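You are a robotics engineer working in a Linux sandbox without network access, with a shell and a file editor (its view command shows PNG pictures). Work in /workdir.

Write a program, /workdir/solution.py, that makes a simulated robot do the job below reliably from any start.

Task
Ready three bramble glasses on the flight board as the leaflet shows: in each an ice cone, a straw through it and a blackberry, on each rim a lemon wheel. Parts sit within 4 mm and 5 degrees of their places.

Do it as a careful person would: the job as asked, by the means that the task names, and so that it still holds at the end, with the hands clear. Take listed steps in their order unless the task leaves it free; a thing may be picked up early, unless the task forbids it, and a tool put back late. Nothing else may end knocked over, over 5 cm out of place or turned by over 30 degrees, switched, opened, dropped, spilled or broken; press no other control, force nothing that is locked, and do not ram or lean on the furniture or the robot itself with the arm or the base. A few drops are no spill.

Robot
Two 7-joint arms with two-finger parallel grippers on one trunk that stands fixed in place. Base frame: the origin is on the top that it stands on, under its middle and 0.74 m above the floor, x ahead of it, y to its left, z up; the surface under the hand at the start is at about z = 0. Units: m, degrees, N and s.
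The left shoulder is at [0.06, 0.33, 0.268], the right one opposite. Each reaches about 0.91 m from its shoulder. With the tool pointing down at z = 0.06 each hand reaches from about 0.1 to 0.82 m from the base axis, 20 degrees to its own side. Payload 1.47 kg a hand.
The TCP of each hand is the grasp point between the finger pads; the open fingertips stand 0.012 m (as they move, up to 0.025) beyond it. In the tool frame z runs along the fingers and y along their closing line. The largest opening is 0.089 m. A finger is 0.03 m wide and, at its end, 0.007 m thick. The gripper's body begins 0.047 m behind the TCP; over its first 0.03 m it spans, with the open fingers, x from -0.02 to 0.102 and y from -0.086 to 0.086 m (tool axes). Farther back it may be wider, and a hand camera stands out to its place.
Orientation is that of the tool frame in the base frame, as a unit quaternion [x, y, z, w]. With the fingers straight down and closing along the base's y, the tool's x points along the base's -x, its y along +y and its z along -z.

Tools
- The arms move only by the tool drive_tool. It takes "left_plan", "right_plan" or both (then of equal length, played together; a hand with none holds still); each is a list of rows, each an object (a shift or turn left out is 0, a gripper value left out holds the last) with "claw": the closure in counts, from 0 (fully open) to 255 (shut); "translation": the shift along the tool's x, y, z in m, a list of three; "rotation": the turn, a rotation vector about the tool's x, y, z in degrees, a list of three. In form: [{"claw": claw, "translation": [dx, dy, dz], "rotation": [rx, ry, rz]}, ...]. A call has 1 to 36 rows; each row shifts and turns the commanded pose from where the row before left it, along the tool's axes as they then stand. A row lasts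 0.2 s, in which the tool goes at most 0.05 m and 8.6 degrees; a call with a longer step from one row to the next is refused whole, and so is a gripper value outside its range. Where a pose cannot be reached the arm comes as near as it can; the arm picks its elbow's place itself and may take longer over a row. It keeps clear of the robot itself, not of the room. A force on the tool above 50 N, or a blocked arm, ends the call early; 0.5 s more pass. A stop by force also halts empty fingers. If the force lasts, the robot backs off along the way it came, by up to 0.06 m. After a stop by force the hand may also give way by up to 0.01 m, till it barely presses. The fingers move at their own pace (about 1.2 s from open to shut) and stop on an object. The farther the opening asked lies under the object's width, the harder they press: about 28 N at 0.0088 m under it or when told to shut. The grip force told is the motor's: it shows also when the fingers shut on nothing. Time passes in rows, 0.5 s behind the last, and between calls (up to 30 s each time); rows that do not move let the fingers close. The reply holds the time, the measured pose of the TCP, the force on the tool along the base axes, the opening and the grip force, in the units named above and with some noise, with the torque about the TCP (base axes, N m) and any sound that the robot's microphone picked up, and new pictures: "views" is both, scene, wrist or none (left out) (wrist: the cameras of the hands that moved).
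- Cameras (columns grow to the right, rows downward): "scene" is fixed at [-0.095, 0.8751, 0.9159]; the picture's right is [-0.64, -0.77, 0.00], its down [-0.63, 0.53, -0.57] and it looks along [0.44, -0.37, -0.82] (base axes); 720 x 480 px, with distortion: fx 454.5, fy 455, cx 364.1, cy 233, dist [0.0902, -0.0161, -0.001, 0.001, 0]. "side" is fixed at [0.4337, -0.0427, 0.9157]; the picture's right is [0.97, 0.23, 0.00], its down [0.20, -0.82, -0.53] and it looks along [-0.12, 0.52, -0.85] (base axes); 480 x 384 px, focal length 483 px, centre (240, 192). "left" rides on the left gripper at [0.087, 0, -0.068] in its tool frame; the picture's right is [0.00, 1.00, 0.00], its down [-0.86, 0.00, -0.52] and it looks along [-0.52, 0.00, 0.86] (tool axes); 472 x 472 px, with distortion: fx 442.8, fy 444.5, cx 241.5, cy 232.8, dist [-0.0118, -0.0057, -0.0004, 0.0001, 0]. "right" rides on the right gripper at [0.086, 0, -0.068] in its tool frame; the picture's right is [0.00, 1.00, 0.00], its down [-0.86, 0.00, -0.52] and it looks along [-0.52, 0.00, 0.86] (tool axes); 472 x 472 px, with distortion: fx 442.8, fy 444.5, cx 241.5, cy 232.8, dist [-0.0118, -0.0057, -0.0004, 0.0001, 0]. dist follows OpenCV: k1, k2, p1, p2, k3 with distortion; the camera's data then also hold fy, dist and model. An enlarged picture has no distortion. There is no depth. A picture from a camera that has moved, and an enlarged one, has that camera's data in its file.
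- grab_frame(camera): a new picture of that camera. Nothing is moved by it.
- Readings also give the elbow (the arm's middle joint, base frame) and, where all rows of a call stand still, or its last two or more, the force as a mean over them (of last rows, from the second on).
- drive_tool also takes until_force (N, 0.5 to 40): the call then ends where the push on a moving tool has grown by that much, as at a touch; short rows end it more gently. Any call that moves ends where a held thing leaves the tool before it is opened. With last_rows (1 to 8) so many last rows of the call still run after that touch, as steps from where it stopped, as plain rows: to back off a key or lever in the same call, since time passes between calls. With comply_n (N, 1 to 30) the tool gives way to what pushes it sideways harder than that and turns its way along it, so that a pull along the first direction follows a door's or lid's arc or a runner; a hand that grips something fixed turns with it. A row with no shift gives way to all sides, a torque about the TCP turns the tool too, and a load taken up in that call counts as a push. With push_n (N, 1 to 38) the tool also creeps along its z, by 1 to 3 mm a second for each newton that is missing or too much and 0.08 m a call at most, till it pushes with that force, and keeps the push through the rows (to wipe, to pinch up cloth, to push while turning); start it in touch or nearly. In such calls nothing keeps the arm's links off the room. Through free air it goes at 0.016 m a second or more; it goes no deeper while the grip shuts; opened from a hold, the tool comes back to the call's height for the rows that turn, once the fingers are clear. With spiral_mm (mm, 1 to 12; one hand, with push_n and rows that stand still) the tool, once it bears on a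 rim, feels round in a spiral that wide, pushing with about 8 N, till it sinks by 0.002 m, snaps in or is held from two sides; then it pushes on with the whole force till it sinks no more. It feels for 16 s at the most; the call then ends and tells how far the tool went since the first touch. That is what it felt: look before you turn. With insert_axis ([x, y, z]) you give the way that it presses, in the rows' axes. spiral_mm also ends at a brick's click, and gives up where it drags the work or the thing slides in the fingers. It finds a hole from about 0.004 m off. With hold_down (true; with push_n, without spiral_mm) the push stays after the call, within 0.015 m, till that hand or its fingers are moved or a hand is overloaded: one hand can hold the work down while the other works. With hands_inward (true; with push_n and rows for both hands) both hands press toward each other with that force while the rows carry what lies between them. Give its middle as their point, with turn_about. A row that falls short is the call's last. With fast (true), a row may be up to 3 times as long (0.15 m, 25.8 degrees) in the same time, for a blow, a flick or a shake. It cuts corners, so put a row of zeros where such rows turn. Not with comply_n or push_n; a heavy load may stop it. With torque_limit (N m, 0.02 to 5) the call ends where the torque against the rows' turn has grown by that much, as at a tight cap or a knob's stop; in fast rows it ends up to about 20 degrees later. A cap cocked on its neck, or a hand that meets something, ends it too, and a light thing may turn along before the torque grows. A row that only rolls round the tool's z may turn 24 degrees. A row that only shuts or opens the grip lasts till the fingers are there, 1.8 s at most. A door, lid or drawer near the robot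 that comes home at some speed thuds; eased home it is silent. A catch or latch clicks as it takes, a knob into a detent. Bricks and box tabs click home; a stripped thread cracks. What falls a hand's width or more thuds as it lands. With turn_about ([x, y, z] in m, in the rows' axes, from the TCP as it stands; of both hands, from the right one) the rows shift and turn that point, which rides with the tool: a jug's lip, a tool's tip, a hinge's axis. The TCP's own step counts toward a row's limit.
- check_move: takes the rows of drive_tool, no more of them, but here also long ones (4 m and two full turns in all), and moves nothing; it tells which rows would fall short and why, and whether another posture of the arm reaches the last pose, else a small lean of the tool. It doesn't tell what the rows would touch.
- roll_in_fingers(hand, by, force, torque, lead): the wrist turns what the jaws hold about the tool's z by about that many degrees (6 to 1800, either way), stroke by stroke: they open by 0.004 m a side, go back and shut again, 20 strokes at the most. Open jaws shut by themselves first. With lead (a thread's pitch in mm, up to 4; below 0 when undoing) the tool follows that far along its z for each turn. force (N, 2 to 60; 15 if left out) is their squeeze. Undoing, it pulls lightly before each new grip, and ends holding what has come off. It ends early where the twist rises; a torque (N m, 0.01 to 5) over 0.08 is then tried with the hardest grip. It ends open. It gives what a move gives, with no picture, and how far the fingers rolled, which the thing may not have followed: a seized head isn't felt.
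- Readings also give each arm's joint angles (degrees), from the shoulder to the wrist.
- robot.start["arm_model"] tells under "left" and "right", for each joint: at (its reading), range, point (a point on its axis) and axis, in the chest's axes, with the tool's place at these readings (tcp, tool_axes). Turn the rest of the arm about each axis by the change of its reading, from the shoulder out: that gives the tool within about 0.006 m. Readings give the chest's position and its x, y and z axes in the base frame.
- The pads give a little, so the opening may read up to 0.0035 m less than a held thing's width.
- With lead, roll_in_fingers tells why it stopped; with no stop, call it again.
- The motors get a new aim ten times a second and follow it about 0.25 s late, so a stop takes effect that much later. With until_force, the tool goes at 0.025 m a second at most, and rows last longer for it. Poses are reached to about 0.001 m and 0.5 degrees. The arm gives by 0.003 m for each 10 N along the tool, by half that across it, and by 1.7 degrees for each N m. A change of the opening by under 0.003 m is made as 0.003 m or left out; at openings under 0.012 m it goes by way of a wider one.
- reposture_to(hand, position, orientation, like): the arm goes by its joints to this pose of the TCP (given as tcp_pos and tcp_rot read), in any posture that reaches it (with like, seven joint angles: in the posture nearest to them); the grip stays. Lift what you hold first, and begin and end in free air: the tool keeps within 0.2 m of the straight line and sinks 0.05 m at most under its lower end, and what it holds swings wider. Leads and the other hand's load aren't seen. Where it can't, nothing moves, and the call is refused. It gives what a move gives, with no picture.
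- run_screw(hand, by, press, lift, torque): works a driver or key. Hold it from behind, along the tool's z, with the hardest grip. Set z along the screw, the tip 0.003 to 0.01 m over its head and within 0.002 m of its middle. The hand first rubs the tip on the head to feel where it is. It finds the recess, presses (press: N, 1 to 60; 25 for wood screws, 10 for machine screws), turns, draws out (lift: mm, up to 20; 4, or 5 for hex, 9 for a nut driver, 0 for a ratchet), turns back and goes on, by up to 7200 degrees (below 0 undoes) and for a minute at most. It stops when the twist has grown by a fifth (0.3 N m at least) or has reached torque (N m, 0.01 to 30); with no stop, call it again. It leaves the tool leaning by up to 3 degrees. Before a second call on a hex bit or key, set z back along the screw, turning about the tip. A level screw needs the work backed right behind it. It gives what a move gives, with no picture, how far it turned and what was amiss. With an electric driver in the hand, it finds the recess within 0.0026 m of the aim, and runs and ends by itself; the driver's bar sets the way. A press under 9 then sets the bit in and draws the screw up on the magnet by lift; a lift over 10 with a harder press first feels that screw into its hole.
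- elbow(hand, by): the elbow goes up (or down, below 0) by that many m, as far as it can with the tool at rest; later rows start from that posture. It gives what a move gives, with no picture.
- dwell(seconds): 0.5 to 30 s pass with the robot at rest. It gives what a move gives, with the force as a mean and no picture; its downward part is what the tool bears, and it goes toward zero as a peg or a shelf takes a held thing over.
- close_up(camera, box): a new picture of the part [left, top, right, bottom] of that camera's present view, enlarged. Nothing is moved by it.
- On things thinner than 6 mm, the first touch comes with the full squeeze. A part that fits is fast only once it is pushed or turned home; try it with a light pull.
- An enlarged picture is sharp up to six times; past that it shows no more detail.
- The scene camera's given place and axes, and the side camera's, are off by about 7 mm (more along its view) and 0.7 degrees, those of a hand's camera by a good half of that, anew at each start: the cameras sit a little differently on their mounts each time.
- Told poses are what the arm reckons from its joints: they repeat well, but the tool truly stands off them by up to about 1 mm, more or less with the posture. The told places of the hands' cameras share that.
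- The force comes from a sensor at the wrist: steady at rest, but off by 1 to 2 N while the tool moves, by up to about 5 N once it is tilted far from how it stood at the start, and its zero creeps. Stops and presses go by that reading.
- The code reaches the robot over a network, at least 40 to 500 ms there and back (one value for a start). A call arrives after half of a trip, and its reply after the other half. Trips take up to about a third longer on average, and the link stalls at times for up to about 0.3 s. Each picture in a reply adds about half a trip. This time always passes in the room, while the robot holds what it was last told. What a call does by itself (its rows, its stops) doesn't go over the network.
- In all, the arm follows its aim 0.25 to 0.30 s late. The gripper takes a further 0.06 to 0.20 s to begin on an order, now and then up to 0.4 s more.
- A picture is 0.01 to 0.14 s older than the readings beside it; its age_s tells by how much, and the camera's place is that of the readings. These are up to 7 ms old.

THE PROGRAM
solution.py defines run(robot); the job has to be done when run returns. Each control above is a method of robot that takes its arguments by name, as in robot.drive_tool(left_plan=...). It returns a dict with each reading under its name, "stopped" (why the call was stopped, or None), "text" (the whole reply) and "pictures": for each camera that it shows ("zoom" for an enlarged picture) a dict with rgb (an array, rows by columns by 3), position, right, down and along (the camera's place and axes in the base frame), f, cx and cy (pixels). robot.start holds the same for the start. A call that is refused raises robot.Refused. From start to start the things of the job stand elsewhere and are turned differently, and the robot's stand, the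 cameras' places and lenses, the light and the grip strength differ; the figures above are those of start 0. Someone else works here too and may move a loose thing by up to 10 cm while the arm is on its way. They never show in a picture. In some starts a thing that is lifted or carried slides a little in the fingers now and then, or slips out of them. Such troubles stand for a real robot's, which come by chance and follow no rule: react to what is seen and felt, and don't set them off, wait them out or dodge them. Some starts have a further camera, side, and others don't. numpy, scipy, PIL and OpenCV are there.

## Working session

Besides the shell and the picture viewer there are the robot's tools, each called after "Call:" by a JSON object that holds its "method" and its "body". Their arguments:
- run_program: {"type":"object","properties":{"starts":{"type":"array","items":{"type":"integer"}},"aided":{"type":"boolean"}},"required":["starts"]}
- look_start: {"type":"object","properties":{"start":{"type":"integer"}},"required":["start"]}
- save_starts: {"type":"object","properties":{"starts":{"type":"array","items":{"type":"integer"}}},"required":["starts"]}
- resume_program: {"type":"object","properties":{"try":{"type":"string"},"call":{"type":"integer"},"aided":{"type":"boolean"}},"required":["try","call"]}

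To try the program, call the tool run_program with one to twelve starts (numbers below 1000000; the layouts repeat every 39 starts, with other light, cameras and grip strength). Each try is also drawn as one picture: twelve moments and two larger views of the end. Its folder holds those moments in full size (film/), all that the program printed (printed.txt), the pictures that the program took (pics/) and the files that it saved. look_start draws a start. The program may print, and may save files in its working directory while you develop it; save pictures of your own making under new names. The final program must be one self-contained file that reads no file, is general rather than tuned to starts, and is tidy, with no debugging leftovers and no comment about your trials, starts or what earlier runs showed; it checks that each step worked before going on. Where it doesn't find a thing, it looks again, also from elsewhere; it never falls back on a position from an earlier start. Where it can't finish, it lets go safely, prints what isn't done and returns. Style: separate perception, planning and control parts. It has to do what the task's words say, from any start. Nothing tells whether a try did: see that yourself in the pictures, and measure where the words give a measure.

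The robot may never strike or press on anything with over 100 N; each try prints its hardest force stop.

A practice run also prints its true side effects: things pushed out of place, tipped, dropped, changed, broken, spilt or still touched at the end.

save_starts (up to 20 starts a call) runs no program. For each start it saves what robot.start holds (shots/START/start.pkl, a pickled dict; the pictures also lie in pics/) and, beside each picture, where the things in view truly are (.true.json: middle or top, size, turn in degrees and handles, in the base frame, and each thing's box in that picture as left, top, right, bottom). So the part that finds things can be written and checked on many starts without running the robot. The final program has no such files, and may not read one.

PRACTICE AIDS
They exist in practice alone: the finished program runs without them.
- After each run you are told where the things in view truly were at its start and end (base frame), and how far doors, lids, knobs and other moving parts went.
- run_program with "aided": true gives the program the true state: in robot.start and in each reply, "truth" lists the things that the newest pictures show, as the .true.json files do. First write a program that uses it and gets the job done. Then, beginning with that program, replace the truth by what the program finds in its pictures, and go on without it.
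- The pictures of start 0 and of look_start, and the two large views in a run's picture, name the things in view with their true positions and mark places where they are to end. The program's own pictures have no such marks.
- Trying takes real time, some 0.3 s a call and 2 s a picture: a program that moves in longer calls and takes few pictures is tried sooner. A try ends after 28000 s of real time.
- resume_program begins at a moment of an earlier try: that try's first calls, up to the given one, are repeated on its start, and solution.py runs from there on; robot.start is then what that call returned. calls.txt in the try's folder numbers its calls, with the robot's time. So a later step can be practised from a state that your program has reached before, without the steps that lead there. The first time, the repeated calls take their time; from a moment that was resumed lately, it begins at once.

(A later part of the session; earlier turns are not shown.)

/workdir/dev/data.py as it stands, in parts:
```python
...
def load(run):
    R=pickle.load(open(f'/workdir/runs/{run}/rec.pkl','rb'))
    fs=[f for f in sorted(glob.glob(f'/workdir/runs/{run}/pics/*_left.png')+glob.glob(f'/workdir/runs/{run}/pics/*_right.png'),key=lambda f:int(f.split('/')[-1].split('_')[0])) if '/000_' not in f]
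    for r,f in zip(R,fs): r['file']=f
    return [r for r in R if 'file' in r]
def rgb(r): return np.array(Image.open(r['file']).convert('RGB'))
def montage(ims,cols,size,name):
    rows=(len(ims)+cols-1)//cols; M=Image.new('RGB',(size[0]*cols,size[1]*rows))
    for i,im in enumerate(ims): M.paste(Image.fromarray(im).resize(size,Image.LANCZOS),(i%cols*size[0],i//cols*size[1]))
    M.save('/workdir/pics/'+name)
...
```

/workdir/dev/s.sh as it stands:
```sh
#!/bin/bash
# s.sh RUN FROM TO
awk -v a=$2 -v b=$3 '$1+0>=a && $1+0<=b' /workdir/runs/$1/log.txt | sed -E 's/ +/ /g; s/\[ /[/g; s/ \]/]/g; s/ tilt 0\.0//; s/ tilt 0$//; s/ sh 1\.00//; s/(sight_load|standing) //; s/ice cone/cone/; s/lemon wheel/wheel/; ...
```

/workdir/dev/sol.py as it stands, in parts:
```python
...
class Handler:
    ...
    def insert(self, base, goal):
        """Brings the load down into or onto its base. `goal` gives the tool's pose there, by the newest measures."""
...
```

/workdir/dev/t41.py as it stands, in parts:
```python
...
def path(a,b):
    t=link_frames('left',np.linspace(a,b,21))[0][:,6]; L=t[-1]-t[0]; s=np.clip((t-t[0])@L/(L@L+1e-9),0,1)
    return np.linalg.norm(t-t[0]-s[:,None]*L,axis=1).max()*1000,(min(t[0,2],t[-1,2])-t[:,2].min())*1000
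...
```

```bash
cd /workdir; dev/l.sh 074 | cut -c1-600; python3 dev/t44.py 074 | cut -c1-170; python3 dev/t49.py 074
```

```text
## 074_start78
721 blackberry -1: redo[-0.5 -0.1 -0.4] 0 blackberry [-0.6 0.2 0.1] 15
1129 blackberry 1: redo[-0.5 -0.1 -0.5] 0 blackberry [0.4 -0.4 -0.1] 30
end t=1548 cpu 77
## 074_start79
end t=1407 cpu 77
## 074_start80
70 glass 1: <81 bring a glass n/f> <91 TRUE glass ['[360 261 48] 0', '[550 354 48] 0', '[285 387 48] 0', '[434 283 48] 0']> <109 DROPPED drive_tool stopped in row 7 (left hand): the held t > <109 bring Dropped a part has slipped out of the fingers> <119 TRUE glass ['[434 283 48] 0', '[550 354 48] 0', '[285 387 48] 0', '[433 283 48] 0', '[431 285 48] 0']>
747 blackberry 1: redo[0.4 0.9 -0.6] 0 blackberry [0.4 0.1 -2.1] 30
end t=1786 cpu 95
FINAL blackberry [1 0 -1] 22/4 [3 3 3] 62/7 [1 0 0] 28/-3
## 074_start81
498 straw -1: redo[-0.4 -1.2 -1.9] 0 ice cone [0.1 0.3 -0.7] 0
end t=1704 cpu 90
FINAL ice cone [-1 -1 0] 0 [0 0 0] 0 [3 2 0] 0
## 074_start82
161 glass 1: <172 bring a glass n/f> <181 TRUE glass ['[169 520 59] 0', '[63 486 59] 0', '[392 874 48] 0', '[309 868 48] 0']>
end t=1742 cpu 78
## 074_start83
478 straw 0: redo[0.6 -0.1 -0.2] 0 ice cone [0. -0.6 -0.4] 0
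end t=1574 cpu 87
## 074_start84
72 glass -1: redo[0.2 1.3 0.4] 0
491 ice cone 1: <545 DROPPED reposture_to stopped (left hand): the held thing lef> <545 bring Dropped a part has slipped out of the fingers> <555 EXAMINED False [284.7 359.2 19.1] tilt 100 lying> <559 EXAMINED False [491.6 452.7 31.9] tilt 102 lying> <596 EXAMINED False [205.1 331.3 7.7] tilt 105 lying> <612 EXAMINED False [320.7 -25.6 19.1] tilt 100 lying> <617 EXAMINED False [520.2 0.1 19.1] tilt 100 lying> ...21 more
1007 blackberry -1: <1017 bring a blackberry n/f> <1023 TRUE blackberry ['[380 563 13] 0', '[382 532 13] 0', '[399 512 12] 62']> <1314 SETDOWN [460. 200. 9.] tilt 0>
1632 review: <1648 UNDONE ['the ice cone of seat 3 is missing', 'the straw of s>
end t=2252 cpu 250
FINAL ice cone [-1 1 0] 0 [-1 1 0] 0 [-84 -71 0] 0
FINAL straw [-1 0 0] 0 [-1 -1 0] 0 [-84 -73 0] 0
FINAL blackberry [-1 2 1] 27/2 [-1 0 2] 93/-1 [-84 -72 2] 93/-1
## 074_start85
742 blackberry -1: redo[0.9 -0.3 0.1] 0 blackberry [0.1 -0.1 2.1] 30 redo[0.5 -0.4 -0.7] 0 blackberry [-0. -0.1 -0.6] 30
1078 blackberry 1: redo[0.1 -0.1 -0.4] 0 blackberry [-0.5 0. -0.8] 30
end t=1790 cpu 78
074_78 -1 pre -0.2  0.1 lean   1 roll 15 F  0.8 | c  2.1  0.7 b t 0.1 z 8.0 | c  1.3  0.4 b t-0.2 z 4.1 | c  0.9  0.3 b t-0.3 z 2.4 | c  0.5 -0.0 b t-0.3 z 0.1
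074_78  0 pre  0.1 -0.0 lean -15 roll 30 F  0.9 | c  1.3  0.7 b t 0.8 z 3.6 | c  0.9  0.7 b t 0.9 z 2.1 | c  0.6  0.7 b t 0.8 z 0.4
074_78  1 pre  0.4  0.6 lean  15 roll 30 F  1.2 | c  2.9  1.3 b t-0.2 z12.4 | c  1.2  0.5 b t 0.2 z 4.2 | c  0.8  0.4 b t 0.2 z 2.8 | c  0.5 -0.0 b t 0.5 z-0.1
074_79 -1 pre -0.3  0.1 lean  15 roll 30 F  0.9 | c  2.3  0.7 b t 0.4 z 7.5 | c  1.8  0.7 b t 0.0 z 4.8 | c  0.9  0.3 b t-0.3 z-0.6
074_79  0 pre -0.1 -0.4 lean  15 roll 30 F  1.0 | c  2.3  0.6 b t 0.2 z 8.1 | c  1.5  0.3 b t 0.3 z 4.3 | c  0.8 -0.2 b t 0.3 z 1.0
074_79  1 pre  0.5 -0.9 lean  15 roll 30 F  1.3 | c  3.1 -0.3 b t-0.7 z11.1 | c  1.6 -0.9 b t-0.4 z 3.0 | c  0.9 -1.1 b t-0.4 z-0.1
074_80  1 pre  0.2 -0.6 lean -15 roll 30 F  0.5 | c  2.3  0.2 b t 0.2 z11.5 | c  1.2 -0.4 b t 0.0 z 5.4 | c  0.4 -1.0 b t-0.5 z 2.2 | c  0.0 -1.0 b t-0.3 z-2.1
074_80  0 pre  0.0  0.4 lean -14 roll 30 F  0.3 | c  0.9  1.3 b t-3.9 z 3.0 | c  0.8  1.5 b t-3.9 z 2.1 | c  0.4  1.5 b t-3.8 z 1.8
074_80 -1 pre -0.4  0.8 lean   0 roll 45 F  0.2 | c  1.6  1.3 b t 0.1 z 6.9 | c  0.7  1.3 b t 0.2 z 3.9 | c  0.3  0.8 b t 0.3 z 0.2
074_81  1 pre  0.4  0.5 lean   0 roll 16 F  0.9 | c  2.2  1.3 b t-0.3 z12.2 | c  0.4  0.5 b t-0.1 z 3.6 | c -0.4  0.0 b t-0.2 z-0.7
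074_81  0 pre -0.2  0.4 lean -15 roll 30 F  1.0 | c  1.9  1.1 b t-1.2 z 6.4 | c  1.4  0.5 b t-0.8 z 2.2 | c  0.7  0.5 b t-0.9 z 1.0
074_81 -1 pre  0.1 -0.3 lean  15 roll 30 F  0.7 | c  2.9  0.2 b t-0.2 z12.7 | c  1.3 -0.8 b t-0.1 z 5.7 | c -0.4 -1.7 b t-0.2 z-1.3
074_82 -1 pre  0.1  0.1 lean  45 roll 30 F  0.3 | c  2.4  0.9 b t 0.9 z 9.9 | c  1.2  0.3 b t 0.8 z 4.3 | c  0.2 -0.5 b t 0.8 z 0.6
074_82  0 pre  0.0 -0.1 lean   0 roll 15 F  1.3 | c  2.0  0.6 b t-0.9 z 7.8 | c  1.6  0.3 b t-0.9 z 5.6 | c  0.2 -0.3 b t-0.8 z-0.4
074_82  1 pre  0.2  0.2 lean   0 roll 30 F  0.9 | c  2.7  1.0 b t-0.3 z13.0 | c  1.2  0.2 b t-0.5 z 5.1 | c  0.3  0.2 b t-0.3 z 0.7
074_83  1 pre -0.1  0.1 lean   0 roll 30 F  0.8 | c  1.8  0.8 b t-0.2 z 7.8 | c  0.8  0.7 b t-0.2 z 3.1 | c  0.2  0.3 b t-0.5 z 0.4
074_83  0 pre -0.3  0.5 lean -15 roll 30 F  1.0 | c  1.6  1.2 b t-0.4 z 5.3 | c  1.2  1.1 b t-0.2 z 3.2 | c  0.4  0.7 b t-0.3 z-0.0
074_83 -1 pre -0.2 -0.0 lean -14 roll 30 F  0.9 | c  2.1  0.6 b t 0.5 z 6.6 | c  1.3  0.3 b t 0.4 z 3.4 | c  0.7 -0.0 b t 0.3 z 0.5
074_84 -1 pre  0.2  0.5 lean  46 roll 15 F  1.2 | c  2.6  1.2 b t-0.1 z 9.9 | c  1.7  0.8 b t 0.1 z 5.6 | c  0.6  0.2 b t 0.3 z 0.8
074_84  0 pre  0.3  0.3 lean   0 roll 92 F  0.9 | c  2.0  0.8 b t-0.1 z12.4 | c  0.5 -0.1 b t-0.2 z 4.9 | c -0.2 -0.5 b t-0.1 z 1.8
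074_85 -1 pre  0.0  0.2 lean -15 roll 30 F  1.1 | c  2.3  1.1 b t-0.6 z 8.2 | c  1.4 -0.2 b t-0.7 z 4.0 | c  1.2 -0.1 b t-0.3 z 2.3 | c  0.9 -0.0 b t-0.1 z 2.1 | c  0.6 -
074_85  0 pre  0.0 -0.1 lean -15 roll 30 F  1.0 | c  2.4  1.1 b t 0.5 z 7.0 | c  1.7  0.8 b t 0.5 z 4.6 | c  0.7  0.3 b t 0.2 z 0.3
074_85  1 pre  0.3  0.1 lean  15 roll 30 F  0.9 | c  2.5  1.2 b t-0.0 z 9.7 | c  1.3  0.6 b t-0.1 z 4.5 | c  1.2  0.5 b t-0.2 z 3.4 | c  0.1 -0.1 b t-0.1 z-0.8
(-45, 0) 1 t mean 0.1 sd 0.0  z 6.9 sd 0.0  cone 1.6 [0.1]
(-30, 0) 3 t mean -0.2 sd 0.1  z 11.1 sd 2.3  cone 2.2 [0.3 0.2 0.1]
(-15, 0) 3 t mean -0.4 sd 0.4  z 9.3 sd 2.0  cone 2.1 [0.9 0.3 0.1]
(-15, 15) 6 t mean -0.1 sd 0.3  z 10.2 sd 2.0  cone 2.7 [0.7 0.4 0.2 0.2 0.2]
(15, -15) 8 t mean -0.5 sd 1.4  z 6.4 sd 2.5  cone 1.9 [3.9 1.2 0.8 0.6 0.5]
(15, 45) 1 t mean 0.9 sd 0.0  z 9.9 sd 0.0  cone 2.4 [0.9]
(30, 45) 1 t mean -0.1 sd 0.0  z 9.9 sd 0.0  cone 2.6 [0.1]
```

```bash
cd /workdir && dev/s.sh 074_start84 535 640 | grep -v OFFP | head -70
```

```text
 536 v94 approach cone q 0.51 moved [0.4 0.7 0.] ERR [-0.8 0. 0.]
 540 feel False [-0.2 -0.6 0.] [0.1 0.6 0.1] lean -0
 541 closed 28.7 mm 21.6 N lean 0
 542 v95 take gripped cone q 0.49 sh 0.96 moved [0.3 -0.3 -0.] ERR [-0.6 -0.3 -0.]
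 542 v95 learn_skew gripped cone q 0.49 sh 0.96 moved [0.3 -0.3 -0.] ERR [-0.6 -0.3 -0.]
 544 v96 held cone q 0.56 sh 0.96 moved [-0.1 0.2 -0.1] tilt 0.2 ERR [-0.5 -0.2 -0.6]
 545 DROPPED reposture_to stopped (left hand): the held thing left [351.3 529.7 230.7]
 545 BLOCK from [-22.9 -23.3 22.4 140.2 9.7 62. 25.4] to [-47.6 -23.3 -10.1 139.3 -4.7 63.8 16.7] at [-37.6 -22.7 2.7 138.8 1.8 63
 545 SETBACK in travel Dropped a part has slipped out of the fingers
 545 SETBACK in put Dropped a part has slipped out of the fingers
 545 SETBACK in bring Dropped a part has slipped out of the fingers
 551 v98 find_loose cone q 0.26 moved [0.2 0.1 0.] ERR [-96. 79.1 0.] tilt 51
 555 v100 examine fallen cone q 0.19 sh 0.90 UNC moved [-0.1 -8.5 -14.3] tilt 99.8 ERR [-207.3 -101.8 -34.9] tilt 51
 555 EXAMINED False [284.7 359.2 19.1] tilt 100 lying
 559 v102 examine fallen cone q 0.09 sh 0.90 UNC moved [-1.9 -0.5 -0.5] tilt 102.3 ERR [-0.4 -8.3 -22.1] tilt 51
 559 EXAMINED False [491.6 452.7 31.9] tilt 102 lying
 563 v104 find_loose cone q 0.19 UNC moved [0. -0. 0.] ERR [-107.3 67.8 0.] tilt 51
 567 v106 find_loose cone q 0.20 sh 0.97 UNC moved [0.6 0.2 0.] ERR [-79.5 23.5 0.] tilt 51
 567 v106 find_loose cone q 0.21 UNC moved [-1.5 2. 0.] ERR [-63.9 -12.9 -4.] tilt 51
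 592 v118 find_loose cone q 0.35 moved [-0. 0. 0.] ERR [-2. -8.2 -22.]
 592 v118 find_loose cone q 0.21 UNC moved [0. -0.1 0.] ERR [6.4 -2.2 -22.]
 592 v118 find_loose cone q 0.26 sh 0.77 moved [1.5 -0.8 0.] ERR [-152.3 91.7 -4.] tilt 51
 596 v120 examine fallen cone q 0.18 UNC moved [2. 2.2 -11.4] tilt 105.4 ERR [131.1 -157.7 -68.3]
 596 EXAMINED False [205.1 331.3 7.7] tilt 105 lying
 608 v126 find_loose cone q 0.28 sh 0.63 moved [-0.1 -0.1 0.] ERR [-164.2 -432.8 0.] tilt 51
 612 v128 examine fallen cone q 0.14 UNC moved [1.6 -1.1 0.] tilt 99.8 ERR [-171.3 -486.6 -34.9] tilt 51
 612 EXAMINED False [320.7 -25.6 19.1] tilt 100 lying
 617 v130 examine fallen cone q 0.27 moved [5.5 -0.5 0.] tilt 99.8 ERR [28.2 -460.9 -34.9] tilt 51
 617 EXAMINED False [520.2 0.1 19.1] tilt 100 lying
 621 v132 find_loose cone q 0.22 sh 0.89 UNC moved [-1.3 0.2 0.] ERR [-8. -515. 0.] tilt 51
 621 stock cone [[328.0, 28.0, 54.0]]
 621 TRUE cone ['[74 489 76] 0', '[157 560 76] 0', '[492 461 54] 51']
 621 eff left 1.5
 629 v133 approach cone q 0.14 sh 0.90 UNC moved [6.8 1.9 0.] ERR [-157.4 -430.9 0.] tilt 51
 629 SETBACK in take Missing a cone was not found
 629 SETBACK in bring Missing a cone was not found
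```

View /workdir/runs/074_start84/film.png

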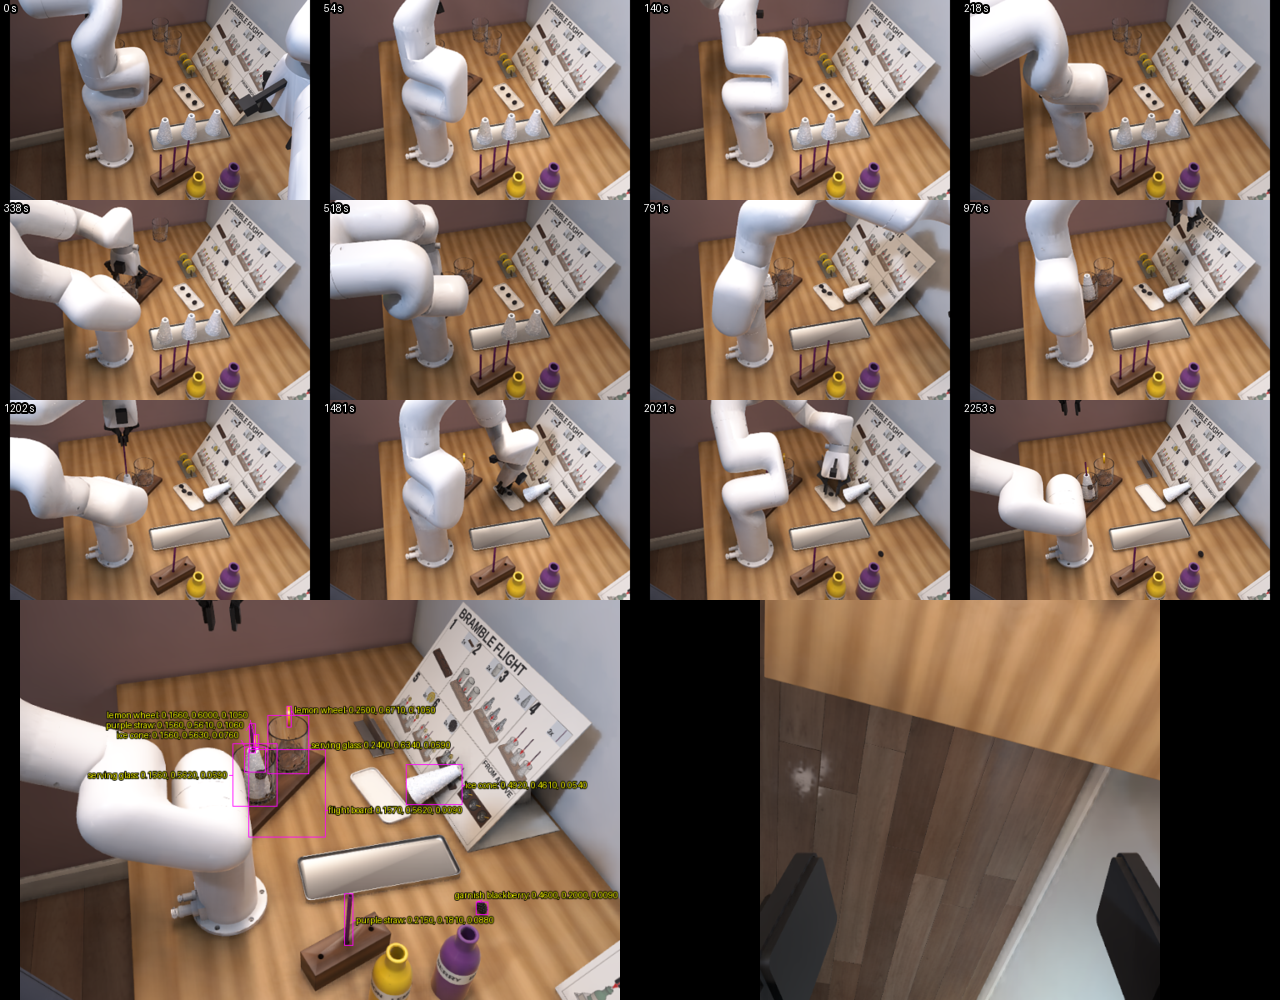

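```bash
cd /workdir && cat parts/20_view.py parts/23_fit.py
```

```text
# ======================================================================================
# Perception: pictures
# ======================================================================================

def ramp(value, low, high):
    """0 at `low`, 1 at `high`, and level beyond both."""
    return np.clip((value - low) / (high - low), 0, 1)


COLOURS = {
    "wood": lambda red, warm: ramp(np.hypot(red, warm * np.where(warm > 0, 0.5, 1)), 0.15, 0.08),
    "brown": lambda red, warm: ramp(np.hypot(red + 0.02, warm + 0.18), 0.15, 0.07),
    "pale": lambda red, warm: ramp(np.hypot(red + 0.24, warm + 0.33), 0.25, 0.12),
    "yellow": lambda red, warm: ramp(warm - red, 0.15, 0.6),
    "purple": lambda red, warm: ramp(red - warm, 0.35, 1.1),
}


MIXES = {"grey": (1 / 3, 1 / 3, 1 / 3), "magenta": (1, -2, 1), "gold": (0.35, 0.65, -1)}


class Camera:
    """What has been learnt about a hand camera: how it sits on its mount, and how it renders the table's wood."""

    def __init__(self):
        self.mount = np.zeros(6)            # shift and rotation vector, in tool axes
        self.wood = np.array([0.26, 0.34])  # log(red / green), log(green / blue)


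class View:
    """A hand camera's picture, freed of distortion."""

    def __init__(self, camera, picture, tool, opening):
        self.camera, self.tool, self.opening = camera, tool, opening
        self.channels, self.occluders = {}, []
        self.told = Pose(tool.apply(CAMERA_IN_TOOL), np.array([picture[k] for k in ("right", "down", "along")]).T)
        self.lens = np.array([[picture["f"], 0, picture["cx"]], [0, picture.get("fy", picture["f"]), picture["cy"]],
                              [0, 0, 1.0]])
        rgb = np.ascontiguousarray(picture["rgb"][..., :3], np.uint8)
        self.size = rgb.shape[1::-1]
        warp = cv2.initUndistortRectifyMap(self.lens, np.array(picture.get("dist", np.zeros(5)), float), None,
                                           self.lens, self.size, cv2.CV_32FC1)
        self.rgb = cv2.remap(rgb, *warp, cv2.INTER_CUBIC, borderMode=cv2.BORDER_REPLICATE)
        self.seen = cv2.remap(np.ones(rgb.shape[:2], np.uint8), *warp, cv2.INTER_NEAREST)
        half, tip = opening / 2, fingertip_reach(opening)
        finger = np.array([[x * wide, half + y, tip - back] for x in (-1, 1) for wide, y, back in (
            (0.016, -0.0002, -0.0007), (0.016, 0.009, -0.0007), (0.017, 0.016, 0.012), (0.022, 0.045, 0.06),
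            (0.022, -0.0002, 0.06))])
        for side in (1, -1):
            hull = cv2.convexHull(self.project(tool.apply(finger * [1, side, 1])).astype(np.float32))
            cv2.fillConvexPoly(self.seen, np.round(hull).astype(np.int32), 0)

    def among(self, parts):
        """The same view, knowing that these parts may stand in the way."""
        other = copy.copy(self)
        other.occluders = parts
        return other

    def hides(self, points):
        """For each point, whether its line of sight passes through one of the occluders; a glass is open at the top."""
        hidden = np.zeros(len(points), bool)
        for part in self.occluders:
            faces, frame = FACES[part.kind], part.pose.inverse()
            local, eye = frame.apply(points), frame.apply(self.eye().pos)
            near, far = (p @ faces[:, :3].T + faces[:, 3] - 0.0012 for p in (local, eye))
            crossing = near / (near - far + 1e-12)
            through = np.where(far < near, crossing, 0).max(1) < np.where(far > near, crossing, 1).min(1)
            if part.kind is GLASS:
                mouth = local + (eye - local) * ((GLASS_HEIGHT / 2 - local[:, 2]) / (eye[2] - local[:, 2]))[:, None]
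                within = np.hypot(mouth[:, 0], mouth[:, 1]) < RIM_RADIUS - 2 * LIP_RADIUS
                through &= ~(within & (near.max(1) < 0) & (local[:, 2] > -GLASS_HEIGHT / 3))
            hidden |= through
        return hidden

    def eye(self, mount=None):
        """The camera's true pose."""
        mount = self.camera.mount if mount is None else mount
        return Pose(self.told.pos + self.tool.rot @ mount[:3], matrix_of(self.tool.rot @ mount[3:]) @ self.told.rot)

    def project(self, points, mount=None):
        rays = self.eye(mount).inverse().apply(points) @ self.lens.T
        return rays[..., :2] / np.maximum(rays[..., 2:], 1e-3)

    def depth(self, points):
        return self.eye().inverse().apply(points)[..., 2]

    def slant(self, point):
        """How far the line of sight to the point is from the vertical."""
        return float(np.arccos(unit(self.eye().pos - point)[2]))

    def pixel_size(self, points):
        """The length that one pixel covers at the points."""
        return np.maximum(self.depth(points), 0.02) / self.lens[0, 0]

    def shows(self, points):
        return np.isfinite(sample(self.masked(np.zeros(self.seen.shape, np.float32)), self.project(points)))

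    def glares(self, points):
        """Whether the picture is overexposed at half of the points or more."""
        return np.mean(sample(self.channel("light"), self.project(points)) > np.log(258)) >= 0.5

    def masked(self, image):
        return np.where(self.seen > 0, image, np.nan).astype(np.float32)

    def logs(self, blur):
        return np.log(cv2.GaussianBlur(self.rgb.astype(np.float32), (0, 0), blur) + 8)

    def tints(self):
        """How much redder and how much less blue than the table's wood each pixel is."""
        logs = self.logs(0.9)
        return logs[..., 0] - logs[..., 1] - self.camera.wood[0], logs[..., 1] - logs[..., 2] - self.camera.wood[1]

    def channel(self, name):
        """One of the COLOURS, one of the MIXES over the brightness nearby, or the log of the brightness.

        It is NaN where the fingers hide the scene."""
        if name not in self.channels:
            if name in MIXES:
                rgb = cv2.GaussianBlur(self.rgb.astype(np.float32), (0, 0), 0.6)
                image = rgb @ MIXES[name] / (cv2.GaussianBlur(rgb.mean(2), (0, 0), 8) + 12)
            elif name in COLOURS:
                red, warm = self.tints()
                if name == "wood":      # overexposed wood has lost red
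                    red = np.where(self.rgb[..., 0] > 250, np.maximum(red, 0), red)
                image = COLOURS[name](red, warm)
            else:
                image = self.logs(0.6).mean(2)
            self.channels[name] = self.masked(image)
        return self.channels[name]


def sample(image, pixels):
    """The image's values at the pixels (..., 2); NaN outside it."""
    rows = np.asarray(pixels, np.float32).reshape(-1, np.atleast_2d(pixels).shape[-2], 2)
    return cv2.remap(image, rows, None, cv2.INTER_LINEAR, borderValue=np.nan).reshape(np.shape(pixels)[:-1])


# ======================================================================================
# Perception: fitting outlines
# ======================================================================================

def circle(radius, z, count=48):
    return heading(np.arange(count) * 2 * np.pi / count) * radius + z * UP


def on_wheel(radius, count, y=0.0):
    return circle(radius, y, count)[:, [1, 2, 0]]


BOARD_SOLID = np.array([[x * BOARD_LENGTH, y * BOARD_WIDTH, z * BOARD_TOP]
                        for x in (-0.5, 0.5) for y in (-0.5, 0.5) for z in (-0.5, 0.5)])
CONE_SOLID = np.vstack([circle(CONE_FOOT_RADIUS, -CONE_HEIGHT / 2), circle(CONE_TOP_RADIUS, CONE_HEIGHT / 2)])
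STRAW_SOLID = np.vstack([circle(STRAW_RADIUS, z * STRAW_LENGTH, 12) for z in (-0.5, 0.5)])
WHEEL_SOLID = np.vstack([circle(WHEEL_RADIUS, y * WHEEL_THICKNESS)[:, [0, 2, 1]] for y in (-0.5, 0.5)])
BERRY_SOLID = np.vstack([circle(np.cos(a), np.sin(a), 32) for a in np.linspace(-1.5, 1.5, 17)]) * BERRY_AXES * BERRY_LOOK
GLASS_SOLID = np.vstack([circle(SEAT_RADIUS, -GLASS_HEIGHT / 2), circle(RIM_RADIUS + LIP_RADIUS, GLASS_HEIGHT / 2)])
SOLIDS = {GLASS: GLASS_SOLID, CONE: CONE_SOLID, STRAW: STRAW_SOLID, WHEEL: WHEEL_SOLID, BERRY: BERRY_SOLID}
FACES = {kind: np.unique(ConvexHull(solid).equations.round(6), axis=0) for kind, solid in SOLIDS.items()}


@dataclass
class Trace:
    """Points of an outline in the part's frame, with their outward normals in one picture."""
    view: View
    points: np.ndarray
    normals: np.ndarray
    cues: tuple             # (channel, sign, offset): `sign` times the channel falls outward at that offset
    weight: float = 1.0

    def responses(self, pose, shifts, side=1.1):
        """How well the picture shows the outline (0 to 1) at its pixels plus `shifts` (points, k, 2); NaN if hidden."""
        points, normals, total = pose.apply(self.points), self.normals[:, None], 0
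        pixels, size = self.view.project(points)[:, None] + shifts, self.view.pixel_size(points)[:, None, None]
        for channel, sign, offset in self.cues:
            inner, outer = (sample(self.view.channel(channel), pixels + normals * (offset / size + s)) for s in (-side, side))
            fall = np.abs(inner - outer) if sign == 0 else np.maximum(sign * (inner - outer), 0)
            total = total + fall / (fall + (0.1 if channel in MIXES else 0.25))
        return np.where(self.view.hides(points)[:, None], np.nan, total / len(self.cues))

    @property
    def weights(self):
        return np.full(len(self.points), 20 * self.weight / len(self.points))


def ring_trace(view, pose, points, cues, weight=1.0):
    pixels = view.project(pose.apply(points))
    along = np.roll(pixels, -1, 0) - np.roll(pixels, 1, 0)
    normals = unit(along[:, ::-1] * [1, -1] + 1e-9)
    return Trace(view, points, normals * np.sign(np.sum(normals * (pixels - pixels.mean(0)))), cues, weight)


def silhouette_trace(view, pose, solid, cues, weight=1.0, count=80):
    """The outline of a convex solid; half of the points go by its length, half by its bending."""
    pixels = view.project(pose.apply(solid))
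    first = cv2.convexHull(pixels.astype(np.float32), returnPoints=False)[:, 0]
    second = np.roll(first, -1)
    along = pixels[second] - pixels[first]
    length, bend = np.linalg.norm(along, axis=1), np.abs(wrap(bearing(along) - np.roll(bearing(along), 1)))
    ends = np.r_[0, np.cumsum(length / length.sum() + (bend + np.roll(bend, -1)) / (2 * bend.sum()))]
    place = np.interp((np.arange(count) + 0.5) * 2 / count, ends, np.arange(len(ends)))
    edge, share = place.astype(int), (0.1 + 0.8 * (place % 1))[:, None]
    normals = unit(along[edge, ::-1] * [1, -1] + 1e-9)
    return Trace(view, solid[first[edge]] * (1 - share) + solid[second[edge]] * share, normals, cues, weight)


def glass_traces(view, pose):
    lip = (("grey", 1, -LIP_RADIUS), ("grey", -1, LIP_RADIUS))
    traces = [ring_trace(view, pose, circle(RIM_RADIUS, GLASS_HEIGHT / 2 - LIP_RADIUS / 2, 96), lip, 0.3 if pose.tilt > LYING else 1)]
    if pose.tilt > LYING:
        traces.append(silhouette_trace(view, pose, GLASS_SOLID * [0.96, 0.96, 1], (("grey", 0, 0),)))
    return traces


def cone_traces(view, pose):
    """The dark bore, as far as the funnel's lip leaves it in sight; in glare the lip and the top's edge do not show."""
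    if pose.tilt > LYING:
        return [silhouette_trace(view, pose, CONE_SOLID, (("grey", 1, 0), ("grey", 0, 0), ("pale", 1, 0)))]
    top, eye = CONE_HEIGHT / 2, pose.inverse().apply(view.eye().pos)
    mouth = circle(CONE_BORE, top) + at_height(eye, 0) * FUNNEL_DEPTH / max(eye[2] - top + FUNNEL_DEPTH, 0.02)
    mouth[:, :2] *= np.minimum(1, FUNNEL_RADIUS / np.linalg.norm(mouth[:, :2], axis=1, keepdims=True))
    traces = [ring_trace(view, pose, mouth, (("grey", -1, 0),)),
              silhouette_trace(view, pose, CONE_SOLID, (("grey", 0, 0),), 0.4)]
    if not view.glares(pose.apply(circle(CONE_TOP_RADIUS - 0.002, top))):
        traces += [ring_trace(view, pose, circle(FUNNEL_RADIUS, top), (("grey", -1, 0),), 0.6),
                   ring_trace(view, pose, circle(CONE_TOP_RADIUS, top), (("grey", 0, 0),), 0.8)]
    return traces


def straw_traces(view, pose):
    traces = [silhouette_trace(view, pose, STRAW_SOLID, (("magenta", 1, 0), ("purple", 1, 0), ("grey", -1, 0))),
              ring_trace(view, pose, circle(STRAW_BORE, STRAW_LENGTH / 2, 24), (("grey", -1, 0),), 0.5)]
    return traces[:1] if pose.tilt > LYING else traces


def wheel_traces(view, pose):
    if Part(WHEEL, pose).lying:     # its face may glare white, and its rind is lost in the shade
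        face = on_wheel(WHEEL_RADIUS - 0.0005, 64, np.sign(pose.rot[2, 1]) * WHEEL_THICKNESS / 2)
        return [ring_trace(view, pose, face, (("grey", 1, 0),))]
    return [silhouette_trace(view, pose, WHEEL_SOLID, (("gold", 1, 0), ("grey", 0, 0)))]


def berry_traces(view, pose):
    return [silhouette_trace(view, pose, BERRY_SOLID, (("grey", -1, 0),))]


def board_traces(view, pose):
    seats = [ring_trace(view, pose, circle(SEAT_RADIUS, BOARD_TOP / 2) + [k * SEAT_PITCH, 0, 0], (("grey", -1, 0),), 0.5)
             for k in (-1, 0, 1)]
    return seats + [silhouette_trace(view, pose, BOARD_SOLID, (("grey", -1, 0), ("wood", -1, 0)), count=160)]


TRACES = {BOARD: board_traces, GLASS: glass_traces, CONE: cone_traces, STRAW: straw_traces, WHEEL: wheel_traces,
          BERRY: berry_traces}
LEAST_QUALITY = {BOARD: 0.2, GLASS: 0.28, CONE: 0.26, STRAW: 0.42, WHEEL: 0.36, BERRY: 0.35}
LEAST_SHOWN = {BOARD: 0.08, GLASS: 0.15, CONE: 0.2, STRAW: 0.2, WHEEL: 0.2, BERRY: 0.2}
STEEP_ENOUGH = 1.05     # a flatter line of sight shows neither a glass's rim nor a shift on the table well


def slide(direction, spread):
    """A freedom of a fit: a shift, with the spread to expect."""
    return np.r_[np.asarray(direction) * spread, 0, 0, 0]


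def swivel(axis, spread):
    """A freedom of a fit: a turn about an axis through the fit's pivot, with the spread to expect."""
    return np.r_[0, 0, 0, np.asarray(axis) * spread]


def on_table(spread, turn=0.0):
    return [slide((1, 0, 0), spread), slide((0, 1, 0), spread)] + [swivel(UP, turn)] * (turn > 0)


@dataclass
class Fit:
    pose: Pose
    quality: float      # how well the pictures show the outline there, 0 to 1
    shown: float        # the share of the outline that the best picture has in view
    matches: list       # (trace, pixels found, weights)

    def confirms(self, kind):
        return self.shown > LEAST_SHOWN[kind] and self.quality > LEAST_QUALITY[kind]

    def refutes(self, kind):
        """Whether the place is in view and clearly does not show the part."""
        return self.shown > LEAST_SHOWN[kind] and self.quality < 0.65 * LEAST_QUALITY[kind]


def fit_outline(traces_of, views, start, freedoms, searched=3, pivot=None):
    """Moves a pose along its freedoms till its outline lies on the edges in the pictures.

    The first `searched` freedoms are tried out over 2.5 spreads; then each point is drawn to its nearest edge."""
    freedoms, pivot = np.array(freedoms), start.pos if pivot is None else pivot
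    count, searched = len(freedoms), min(searched, len(freedoms))
    views = [view for view in views if view.depth(start.pos) > 0.04]
    if not views:
        return Fit(start, 0.0, 0.0, [])

    def pose_at(x):
        twist = x @ freedoms
        turn = matrix_of(twist[3:])
        return Pose(pivot + twist[:3] + turn @ (start.pos - pivot), turn @ start.rot)

    def linearised(x):
        """The traces at x, and how their pixels move with each freedom (points, freedoms, 2)."""
        traces = [trace for view in views for trace in traces_of(view, pose_at(x))]
        poses = [pose_at(x + 0.01 * e) for e in np.vstack([np.zeros(count), np.eye(count)])]
        pixels = [np.stack([t.view.project(pose.apply(t.points)) for pose in poses], 1) for t in traces]
        return traces, [100 * (p[:, 1:] - p[:, :1]) for p in pixels]

    x, span = np.zeros(count), np.full(searched, 2.5)
    for _ in range(3):
        traces, motions = linearised(x)
        travel = 2 * span * np.percentile(np.linalg.norm(np.concatenate(motions)[:, :searched], axis=2), 90, axis=0)
        pace = max(1.5, (np.prod(travel + 3) / 3000) ** (1 / searched))
        axes = [np.linspace(-s, s, 2 * int(t / pace / 2) + 3) for s, t in zip(span, travel)]
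        trials = np.stack(np.meshgrid(*axes), -1).reshape(-1, searched)
        score = sum(t.weights @ np.nan_to_num(t.responses(pose_at(x), trials @ m[:, :searched], 0.6 + pace / 2), nan=0.15)
                    for t, m in zip(traces, motions)) / sum(t.weights.sum() for t in traces)
        x[:searched] += trials[np.argmax(score - 0.003 * ((x[:searched] + trials) ** 2).sum(1))]
        span = np.minimum(span, [2.5 * (axis[1] - axis[0]) for axis in axes])
        if pace == 1.5:
            break

    steps = np.arange(-7, 7.1, 0.5)
    for windows in ((3.0, 2.5, 2.0), (2.0, 1.6, 1.6), (1.6, 1.3, 1.3, 1.3)):
        traces, motions = linearised(x)
        normals, weights = (np.concatenate([getattr(t, name) for t in traces]) for name in ("normals", "weights"))
        pixels = np.concatenate([t.view.project(pose_at(x).apply(t.points)) for t in traces])
        slopes = np.einsum("nfp,np->nf", np.concatenate(motions), normals)
        raw = np.concatenate([t.responses(pose_at(x), t.normals[:, None] * steps[:, None]) for t in traces])
        response, change = np.nan_to_num(raw), np.zeros(count)
        for window in windows:
            pull = response ** 6 * np.exp(-0.5 * ((steps - (slopes @ change)[:, None]) / window) ** 2)
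            found = (pull @ steps) / (pull.sum(1) + 1e-12)
            trust = weights * pull.max(1) ** (1 / 3) / (1 + ((found - slopes @ change) / window * 2) ** 2) / 0.3 ** 2
            change = np.linalg.solve(slopes.T * trust @ slopes + np.eye(count), slopes.T @ (trust * found) - x)
        x = x + change
    off = np.abs(steps - (slopes @ change)[:, None])
    visible = np.isfinite(raw[:, len(steps) // 2])
    sharpness = (response * (off <= 1)).max(1) - np.average(response, 1, (off >= 3.5) + 1e-9)
    quality = float(sharpness @ (weights * visible) / max(weights @ visible, 1e-6))
    cuts = np.cumsum([len(t.points) for t in traces])[:-1]
    shown = max(part.mean() for part in np.array_split(visible, len(views)))
    return Fit(pose_at(x), quality, float(shown),
               list(zip(traces, np.split(pixels + normals * found[:, None], cuts), np.split(trust * visible, cuts))))


def fit_standing(part, views, spread):
    """Fits a part that stands where it is believed to, give or take about 2.5 times `spread`."""
    turn = {BOARD: 3 * spread, WHEEL: 0.1, BERRY: 0.2}.get(part.kind, 0.03 * part.lying)
    return fit_outline(TRACES[part.kind], views, part.pose, on_table(spread, turn))


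def fit_freely(part, views, spread):
    """Fits a part that may also stand higher or lower, or lean; this takes views from two sides."""
    kind, leans = part.kind, [swivel(axis, 0.04) for axis in np.eye(3)[:2]]
    if kind is STRAW:
        freedoms = on_table(spread) + leans + [slide(UP, 0.002)]
        return fit_outline(straw_traces, views, part.pose, freedoms, 4, part.pose.apply(0.05 * UP))
    turns = {WHEEL: leans + [swivel(UP, 0.1)], BERRY: [swivel(UP, 0.3)]}.get(kind, [])
    rise = slide(UP, 2 * spread if kind is BERRY else spread)
    return fit_outline(TRACES[kind], views, part.pose, on_table(spread) + [rise] + turns)


def grip_axes(tool):
    """The level direction in the plane of the pads, and the closing line."""
    return unit(np.cross(tool.rot[:, 1], UP)), tool.rot[:, 1]


def fit_gripped(part, view):
    """Fits a part that the fingers have closed on, while it still rests where it stood."""
    along, across = grip_axes(view.tool)
    if part.kind is STRAW:
        freedoms = [swivel(across, 0.02), swivel(along, 0.006), slide(across, 0.0005)]
        return fit_outline(straw_traces, [view], part.pose, freedoms, pivot=part.pose.apply(-STRAW_LENGTH / 2 * UP))
    freedoms = [slide(across, 0.001)] + [slide(along, 0.001)] * bool(view.slant(part.pos) < STEEP_ENOUGH)
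    return fit_outline(TRACES[part.kind], [view], part.pose, freedoms)


def fit_held(part, view):
    """Fits a carried part: it may have slid, but not upward, and a straw may have swung between the pads.

    One picture does not tell how far off a small part is, so that gets only one freedom in the plane of the pads."""
    along, across = grip_axes(view.tool)
    down, level, sideways = slide(UP, 0.003), slide(along, 0.0006), slide(across, 0.0007)
    if part.lying and part.kind is not BERRY:
        choices = [[sideways]]
    elif part.kind is STRAW:
        end_in_sight = view.shows(part.pose.apply(-STRAW_LENGTH / 2 * UP))
        swings = [swivel(across, 0.025)] * bool(end_in_sight) + [swivel(along, 0.006), sideways]
        choices = [[down] + swings, swings]
    elif part.kind is GLASS:
        choices = [[down, level, sideways], [level, sideways]]
    else:
        choices = [[down, sideways], [sideways]] if view.slant(part.pos) > 0.4 else [[sideways]]
    for freedoms in choices:
        fit = fit_outline(TRACES[part.kind], [view], part.pose, freedoms, pivot=view.tool.apply(0.015 * UP))
        if fit.pose.pos[2] < part.pos[2] + 0.0012:
            break
    return fit
```

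```bash
cd /workdir && cat parts/22_search.py; cat > /tmp/v.py <<'E'
import sys; sys.path.insert(0,'/workdir/dev')
from data import *
R=load('074_start84'); montage([rgb(R[i]) for i in (97,98,101,102)],4,(400,400),'m1.png')
E
python3 /tmp/v.py
```

```text
# ======================================================================================
# Perception: searching the table
# ======================================================================================

class Grid:
    """Square cells over a stretch of the table; rows run along x, columns along y."""

    def __init__(self, low, high, cell=0.0015):
        self.low, self.cell = np.array(low[:2], float), cell
        self.shape = tuple(np.ceil((np.array(high[:2]) - self.low) / cell).astype(int))

    def places(self, index):
        return self.low + self.cell * np.asarray(index)

    def warp(self, view, image, z):
        """The picture as it falls on the level plane at height z."""
        eye = view.eye()
        plane = np.array([[0, self.cell, 0], [self.cell, 0, 0], at_height(self.low, z) - eye.pos]).T
        return cv2.warpPerspective(image, view.lens @ eye.rot.T @ plane, self.shape[::-1], borderValue=np.nan,
                                   flags=cv2.INTER_LINEAR | cv2.WARP_INVERSE_MAP)

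    def offsets(self, reach):
        steps = np.arange(-int(reach / self.cell) - 1, int(reach / self.cell) + 2) * self.cell
        return np.meshgrid(steps, steps, indexing="ij")

    def ring(self, inner, outer):
        radius = np.hypot(*self.offsets(outer))
        return (ramp(radius - inner, -self.cell / 2, self.cell / 2) if inner else 1) * ramp(
            radius - outer, self.cell / 2, -self.cell / 2)

    def mean(self, plan, kernel, least=0.7):
        """The plan's mean under the kernel, where at least that share of it was seen."""
        kernel, seen = (kernel / kernel.sum()).astype(np.float32), np.isfinite(plan)
        total, share = (cv2.filter2D(p.astype(np.float32), -1, kernel, borderType=cv2.BORDER_CONSTANT)
                        for p in (np.where(seen, plan, 0), seen))
        return np.where(share > least, total / np.maximum(share, least), np.nan)

    def ring_mean(self, plan, inner, outer, least=0.7):
        return self.mean(plan, self.ring(inner, outer), least)

    def widest(self, plan, radius):
        """The greatest value within the radius; NaN stays."""
        grown = cv2.dilate(np.nan_to_num(plan, nan=-9.0).astype(np.float32), (self.ring(0, radius) > 0.5).astype(np.uint8))
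        return np.where(np.isfinite(plan), grown, np.nan)


def glass_score(grid, view, z):
    """A thin dark ring at the height of the rim."""
    light = grid.warp(view, view.channel("light"), z + GLASS_HEIGHT / 2)
    lines = ramp(-grid.widest(-grid.widest(light, 0.004), 0.004) - light, 0.04, 0.25)
    rim, inside, outside = (grid.ring_mean(lines, RIM_RADIUS + a, RIM_RADIUS + b)
                            for a, b in ((-0.001, 0.001), (-0.006, -0.0035), (0.0035, 0.006)))
    return 1.4 * (rim - (inside + outside) / 2)


def cone_score(grid, view, z):
    """A grey hole in a pale ring, above a pale body."""
    light, pale = (grid.warp(view, view.channel(name), z + CONE_HEIGHT / 2) for name in ("light", "pale"))
    ring, square = (grid.ring_mean(plan, 0.0072, 0.0095) for plan in (light - 5, (light - 5) ** 2))
    contrast = ring - 1.5 * np.sqrt(np.abs(square - ring ** 2)) - grid.ring_mean(light - 5, 0, 0.0045)
    body = grid.ring_mean(grid.warp(view, view.channel("pale"), z - 0.02), 0, 0.018, 0.4)
    return (ramp(contrast, 0.02, 0.14) * ramp(contrast, 1.3, 0.9) * ramp(grid.ring_mean(pale, 0, 0.0095), 0.6, 0.95)
            * ramp(body, 0.2, 0.6))


def straw_score(grid, view, z):
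    """Something thin and purple at every height."""
    thin = []
    for height in z + np.linspace(-0.04, 0.075, 6):
        purple = grid.warp(view, view.channel("purple"), height)
        thin.append(grid.widest(purple - grid.widest(-grid.widest(-purple, 0.008), 0.008), 0.003))
    return 1.3 * np.mean(np.sort(thin, 0)[:4], 0)


def wheel_score(grid, view, z):
    """Yellow at the top of the rind and at the middle, and not much of it all round."""
    top, middle = (grid.warp(view, view.channel("yellow"), z + rise) for rise in (WHEEL_RADIUS - 0.002, 0))
    return (np.sqrt(np.abs(grid.ring_mean(top, 0, 0.004) * grid.ring_mean(middle, 0, 0.004)))
            * ramp(grid.ring_mean(top, 0, 0.018), 0.05, 0.3) * ramp(grid.ring_mean(middle, 0.027, 0.033), 0.45, 0.25))


def berry_score(grid, view, z):
    """A black spot of its size, with light all round."""
    light = grid.warp(view, view.channel("light"), z)
    darkest = -grid.widest(-grid.ring_mean(light, 0, 0.003), 0.001)
    around = grid.ring(0.0145, 0.0155) > 0.3
    around = -cv2.dilate(np.nan_to_num(-darkest, nan=-9.0).astype(np.float32), around.astype(np.uint8))
    contrast = around - grid.ring_mean(light, 0.004, 0.008, 0.95)
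    return ramp(contrast, 0.1, 0.9) * ramp(grid.ring_mean(grid.warp(view, view.channel("purple"), z), 0, 0.008), 0.4, 0.2)


SCORES = {GLASS: glass_score, CONE: cone_score, STRAW: straw_score, WHEEL: wheel_score, BERRY: berry_score}
APART = {GLASS: 0.06, CONE: 0.04, STRAW: 0.02, WHEEL: 0.025, BERRY: 0.017}     # two parts of a kind are, at least


def fused(plans):
    """The mean over the views that show each cell; one view alone counts for less."""
    seen = np.isfinite(plans).sum(0)
    return np.nansum(plans, 0) / (seen + 0.5)


def search(kind, views, grid, z, slack):
    """Likely places of standing parts with their middles at height z: (score, place), the best first."""
    score = fused([grid.widest(SCORES[kind](grid, view, z), slack) for view in views])
    score = cv2.GaussianBlur(score, (0, 0), max(slack / grid.cell / 2, 0.7))
    found = []
    while len(found) < 10 and score.max() > 0.1:
        index = np.unravel_index(score.argmax(), score.shape)
        found.append((float(score[index]), at_height(grid.places(index), z)))
        cv2.circle(score, (int(index[1]), int(index[0])), int(APART[kind] / grid.cell), 0, -1)
    return found


def search_board(views, grid):
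    """The board's likeliest pose, and its score: a brown oblong with bare wood round it."""
    brown, wood = (fused([grid.warp(view, view.channel(name), BOARD_TOP) for view in views]) for name in ("brown", "wood"))
    x, y = grid.offsets(0.2)
    best = (-np.inf, None)
    for yaw in np.radians(np.arange(0.0, 180, 3)):
        out = np.maximum(np.abs(x * np.cos(yaw) + y * np.sin(yaw)) - BOARD_LENGTH / 2,
                         np.abs(y * np.cos(yaw) - x * np.sin(yaw)) - BOARD_WIDTH / 2)
        inside, border = out < 0, (out > 0.003) & (out < 0.02)
        kernel = (inside / inside.sum() - border / border.sum()).astype(np.float32)
        score = cv2.filter2D((brown - wood / 2).astype(np.float32), -1, kernel)
        index = np.unravel_index(score.argmax(), score.shape)
        if score[index] > best[0]:
            best = (float(score[index]), standing(at_height(grid.places(index), BOARD_TOP / 2), yaw))
    return best
```

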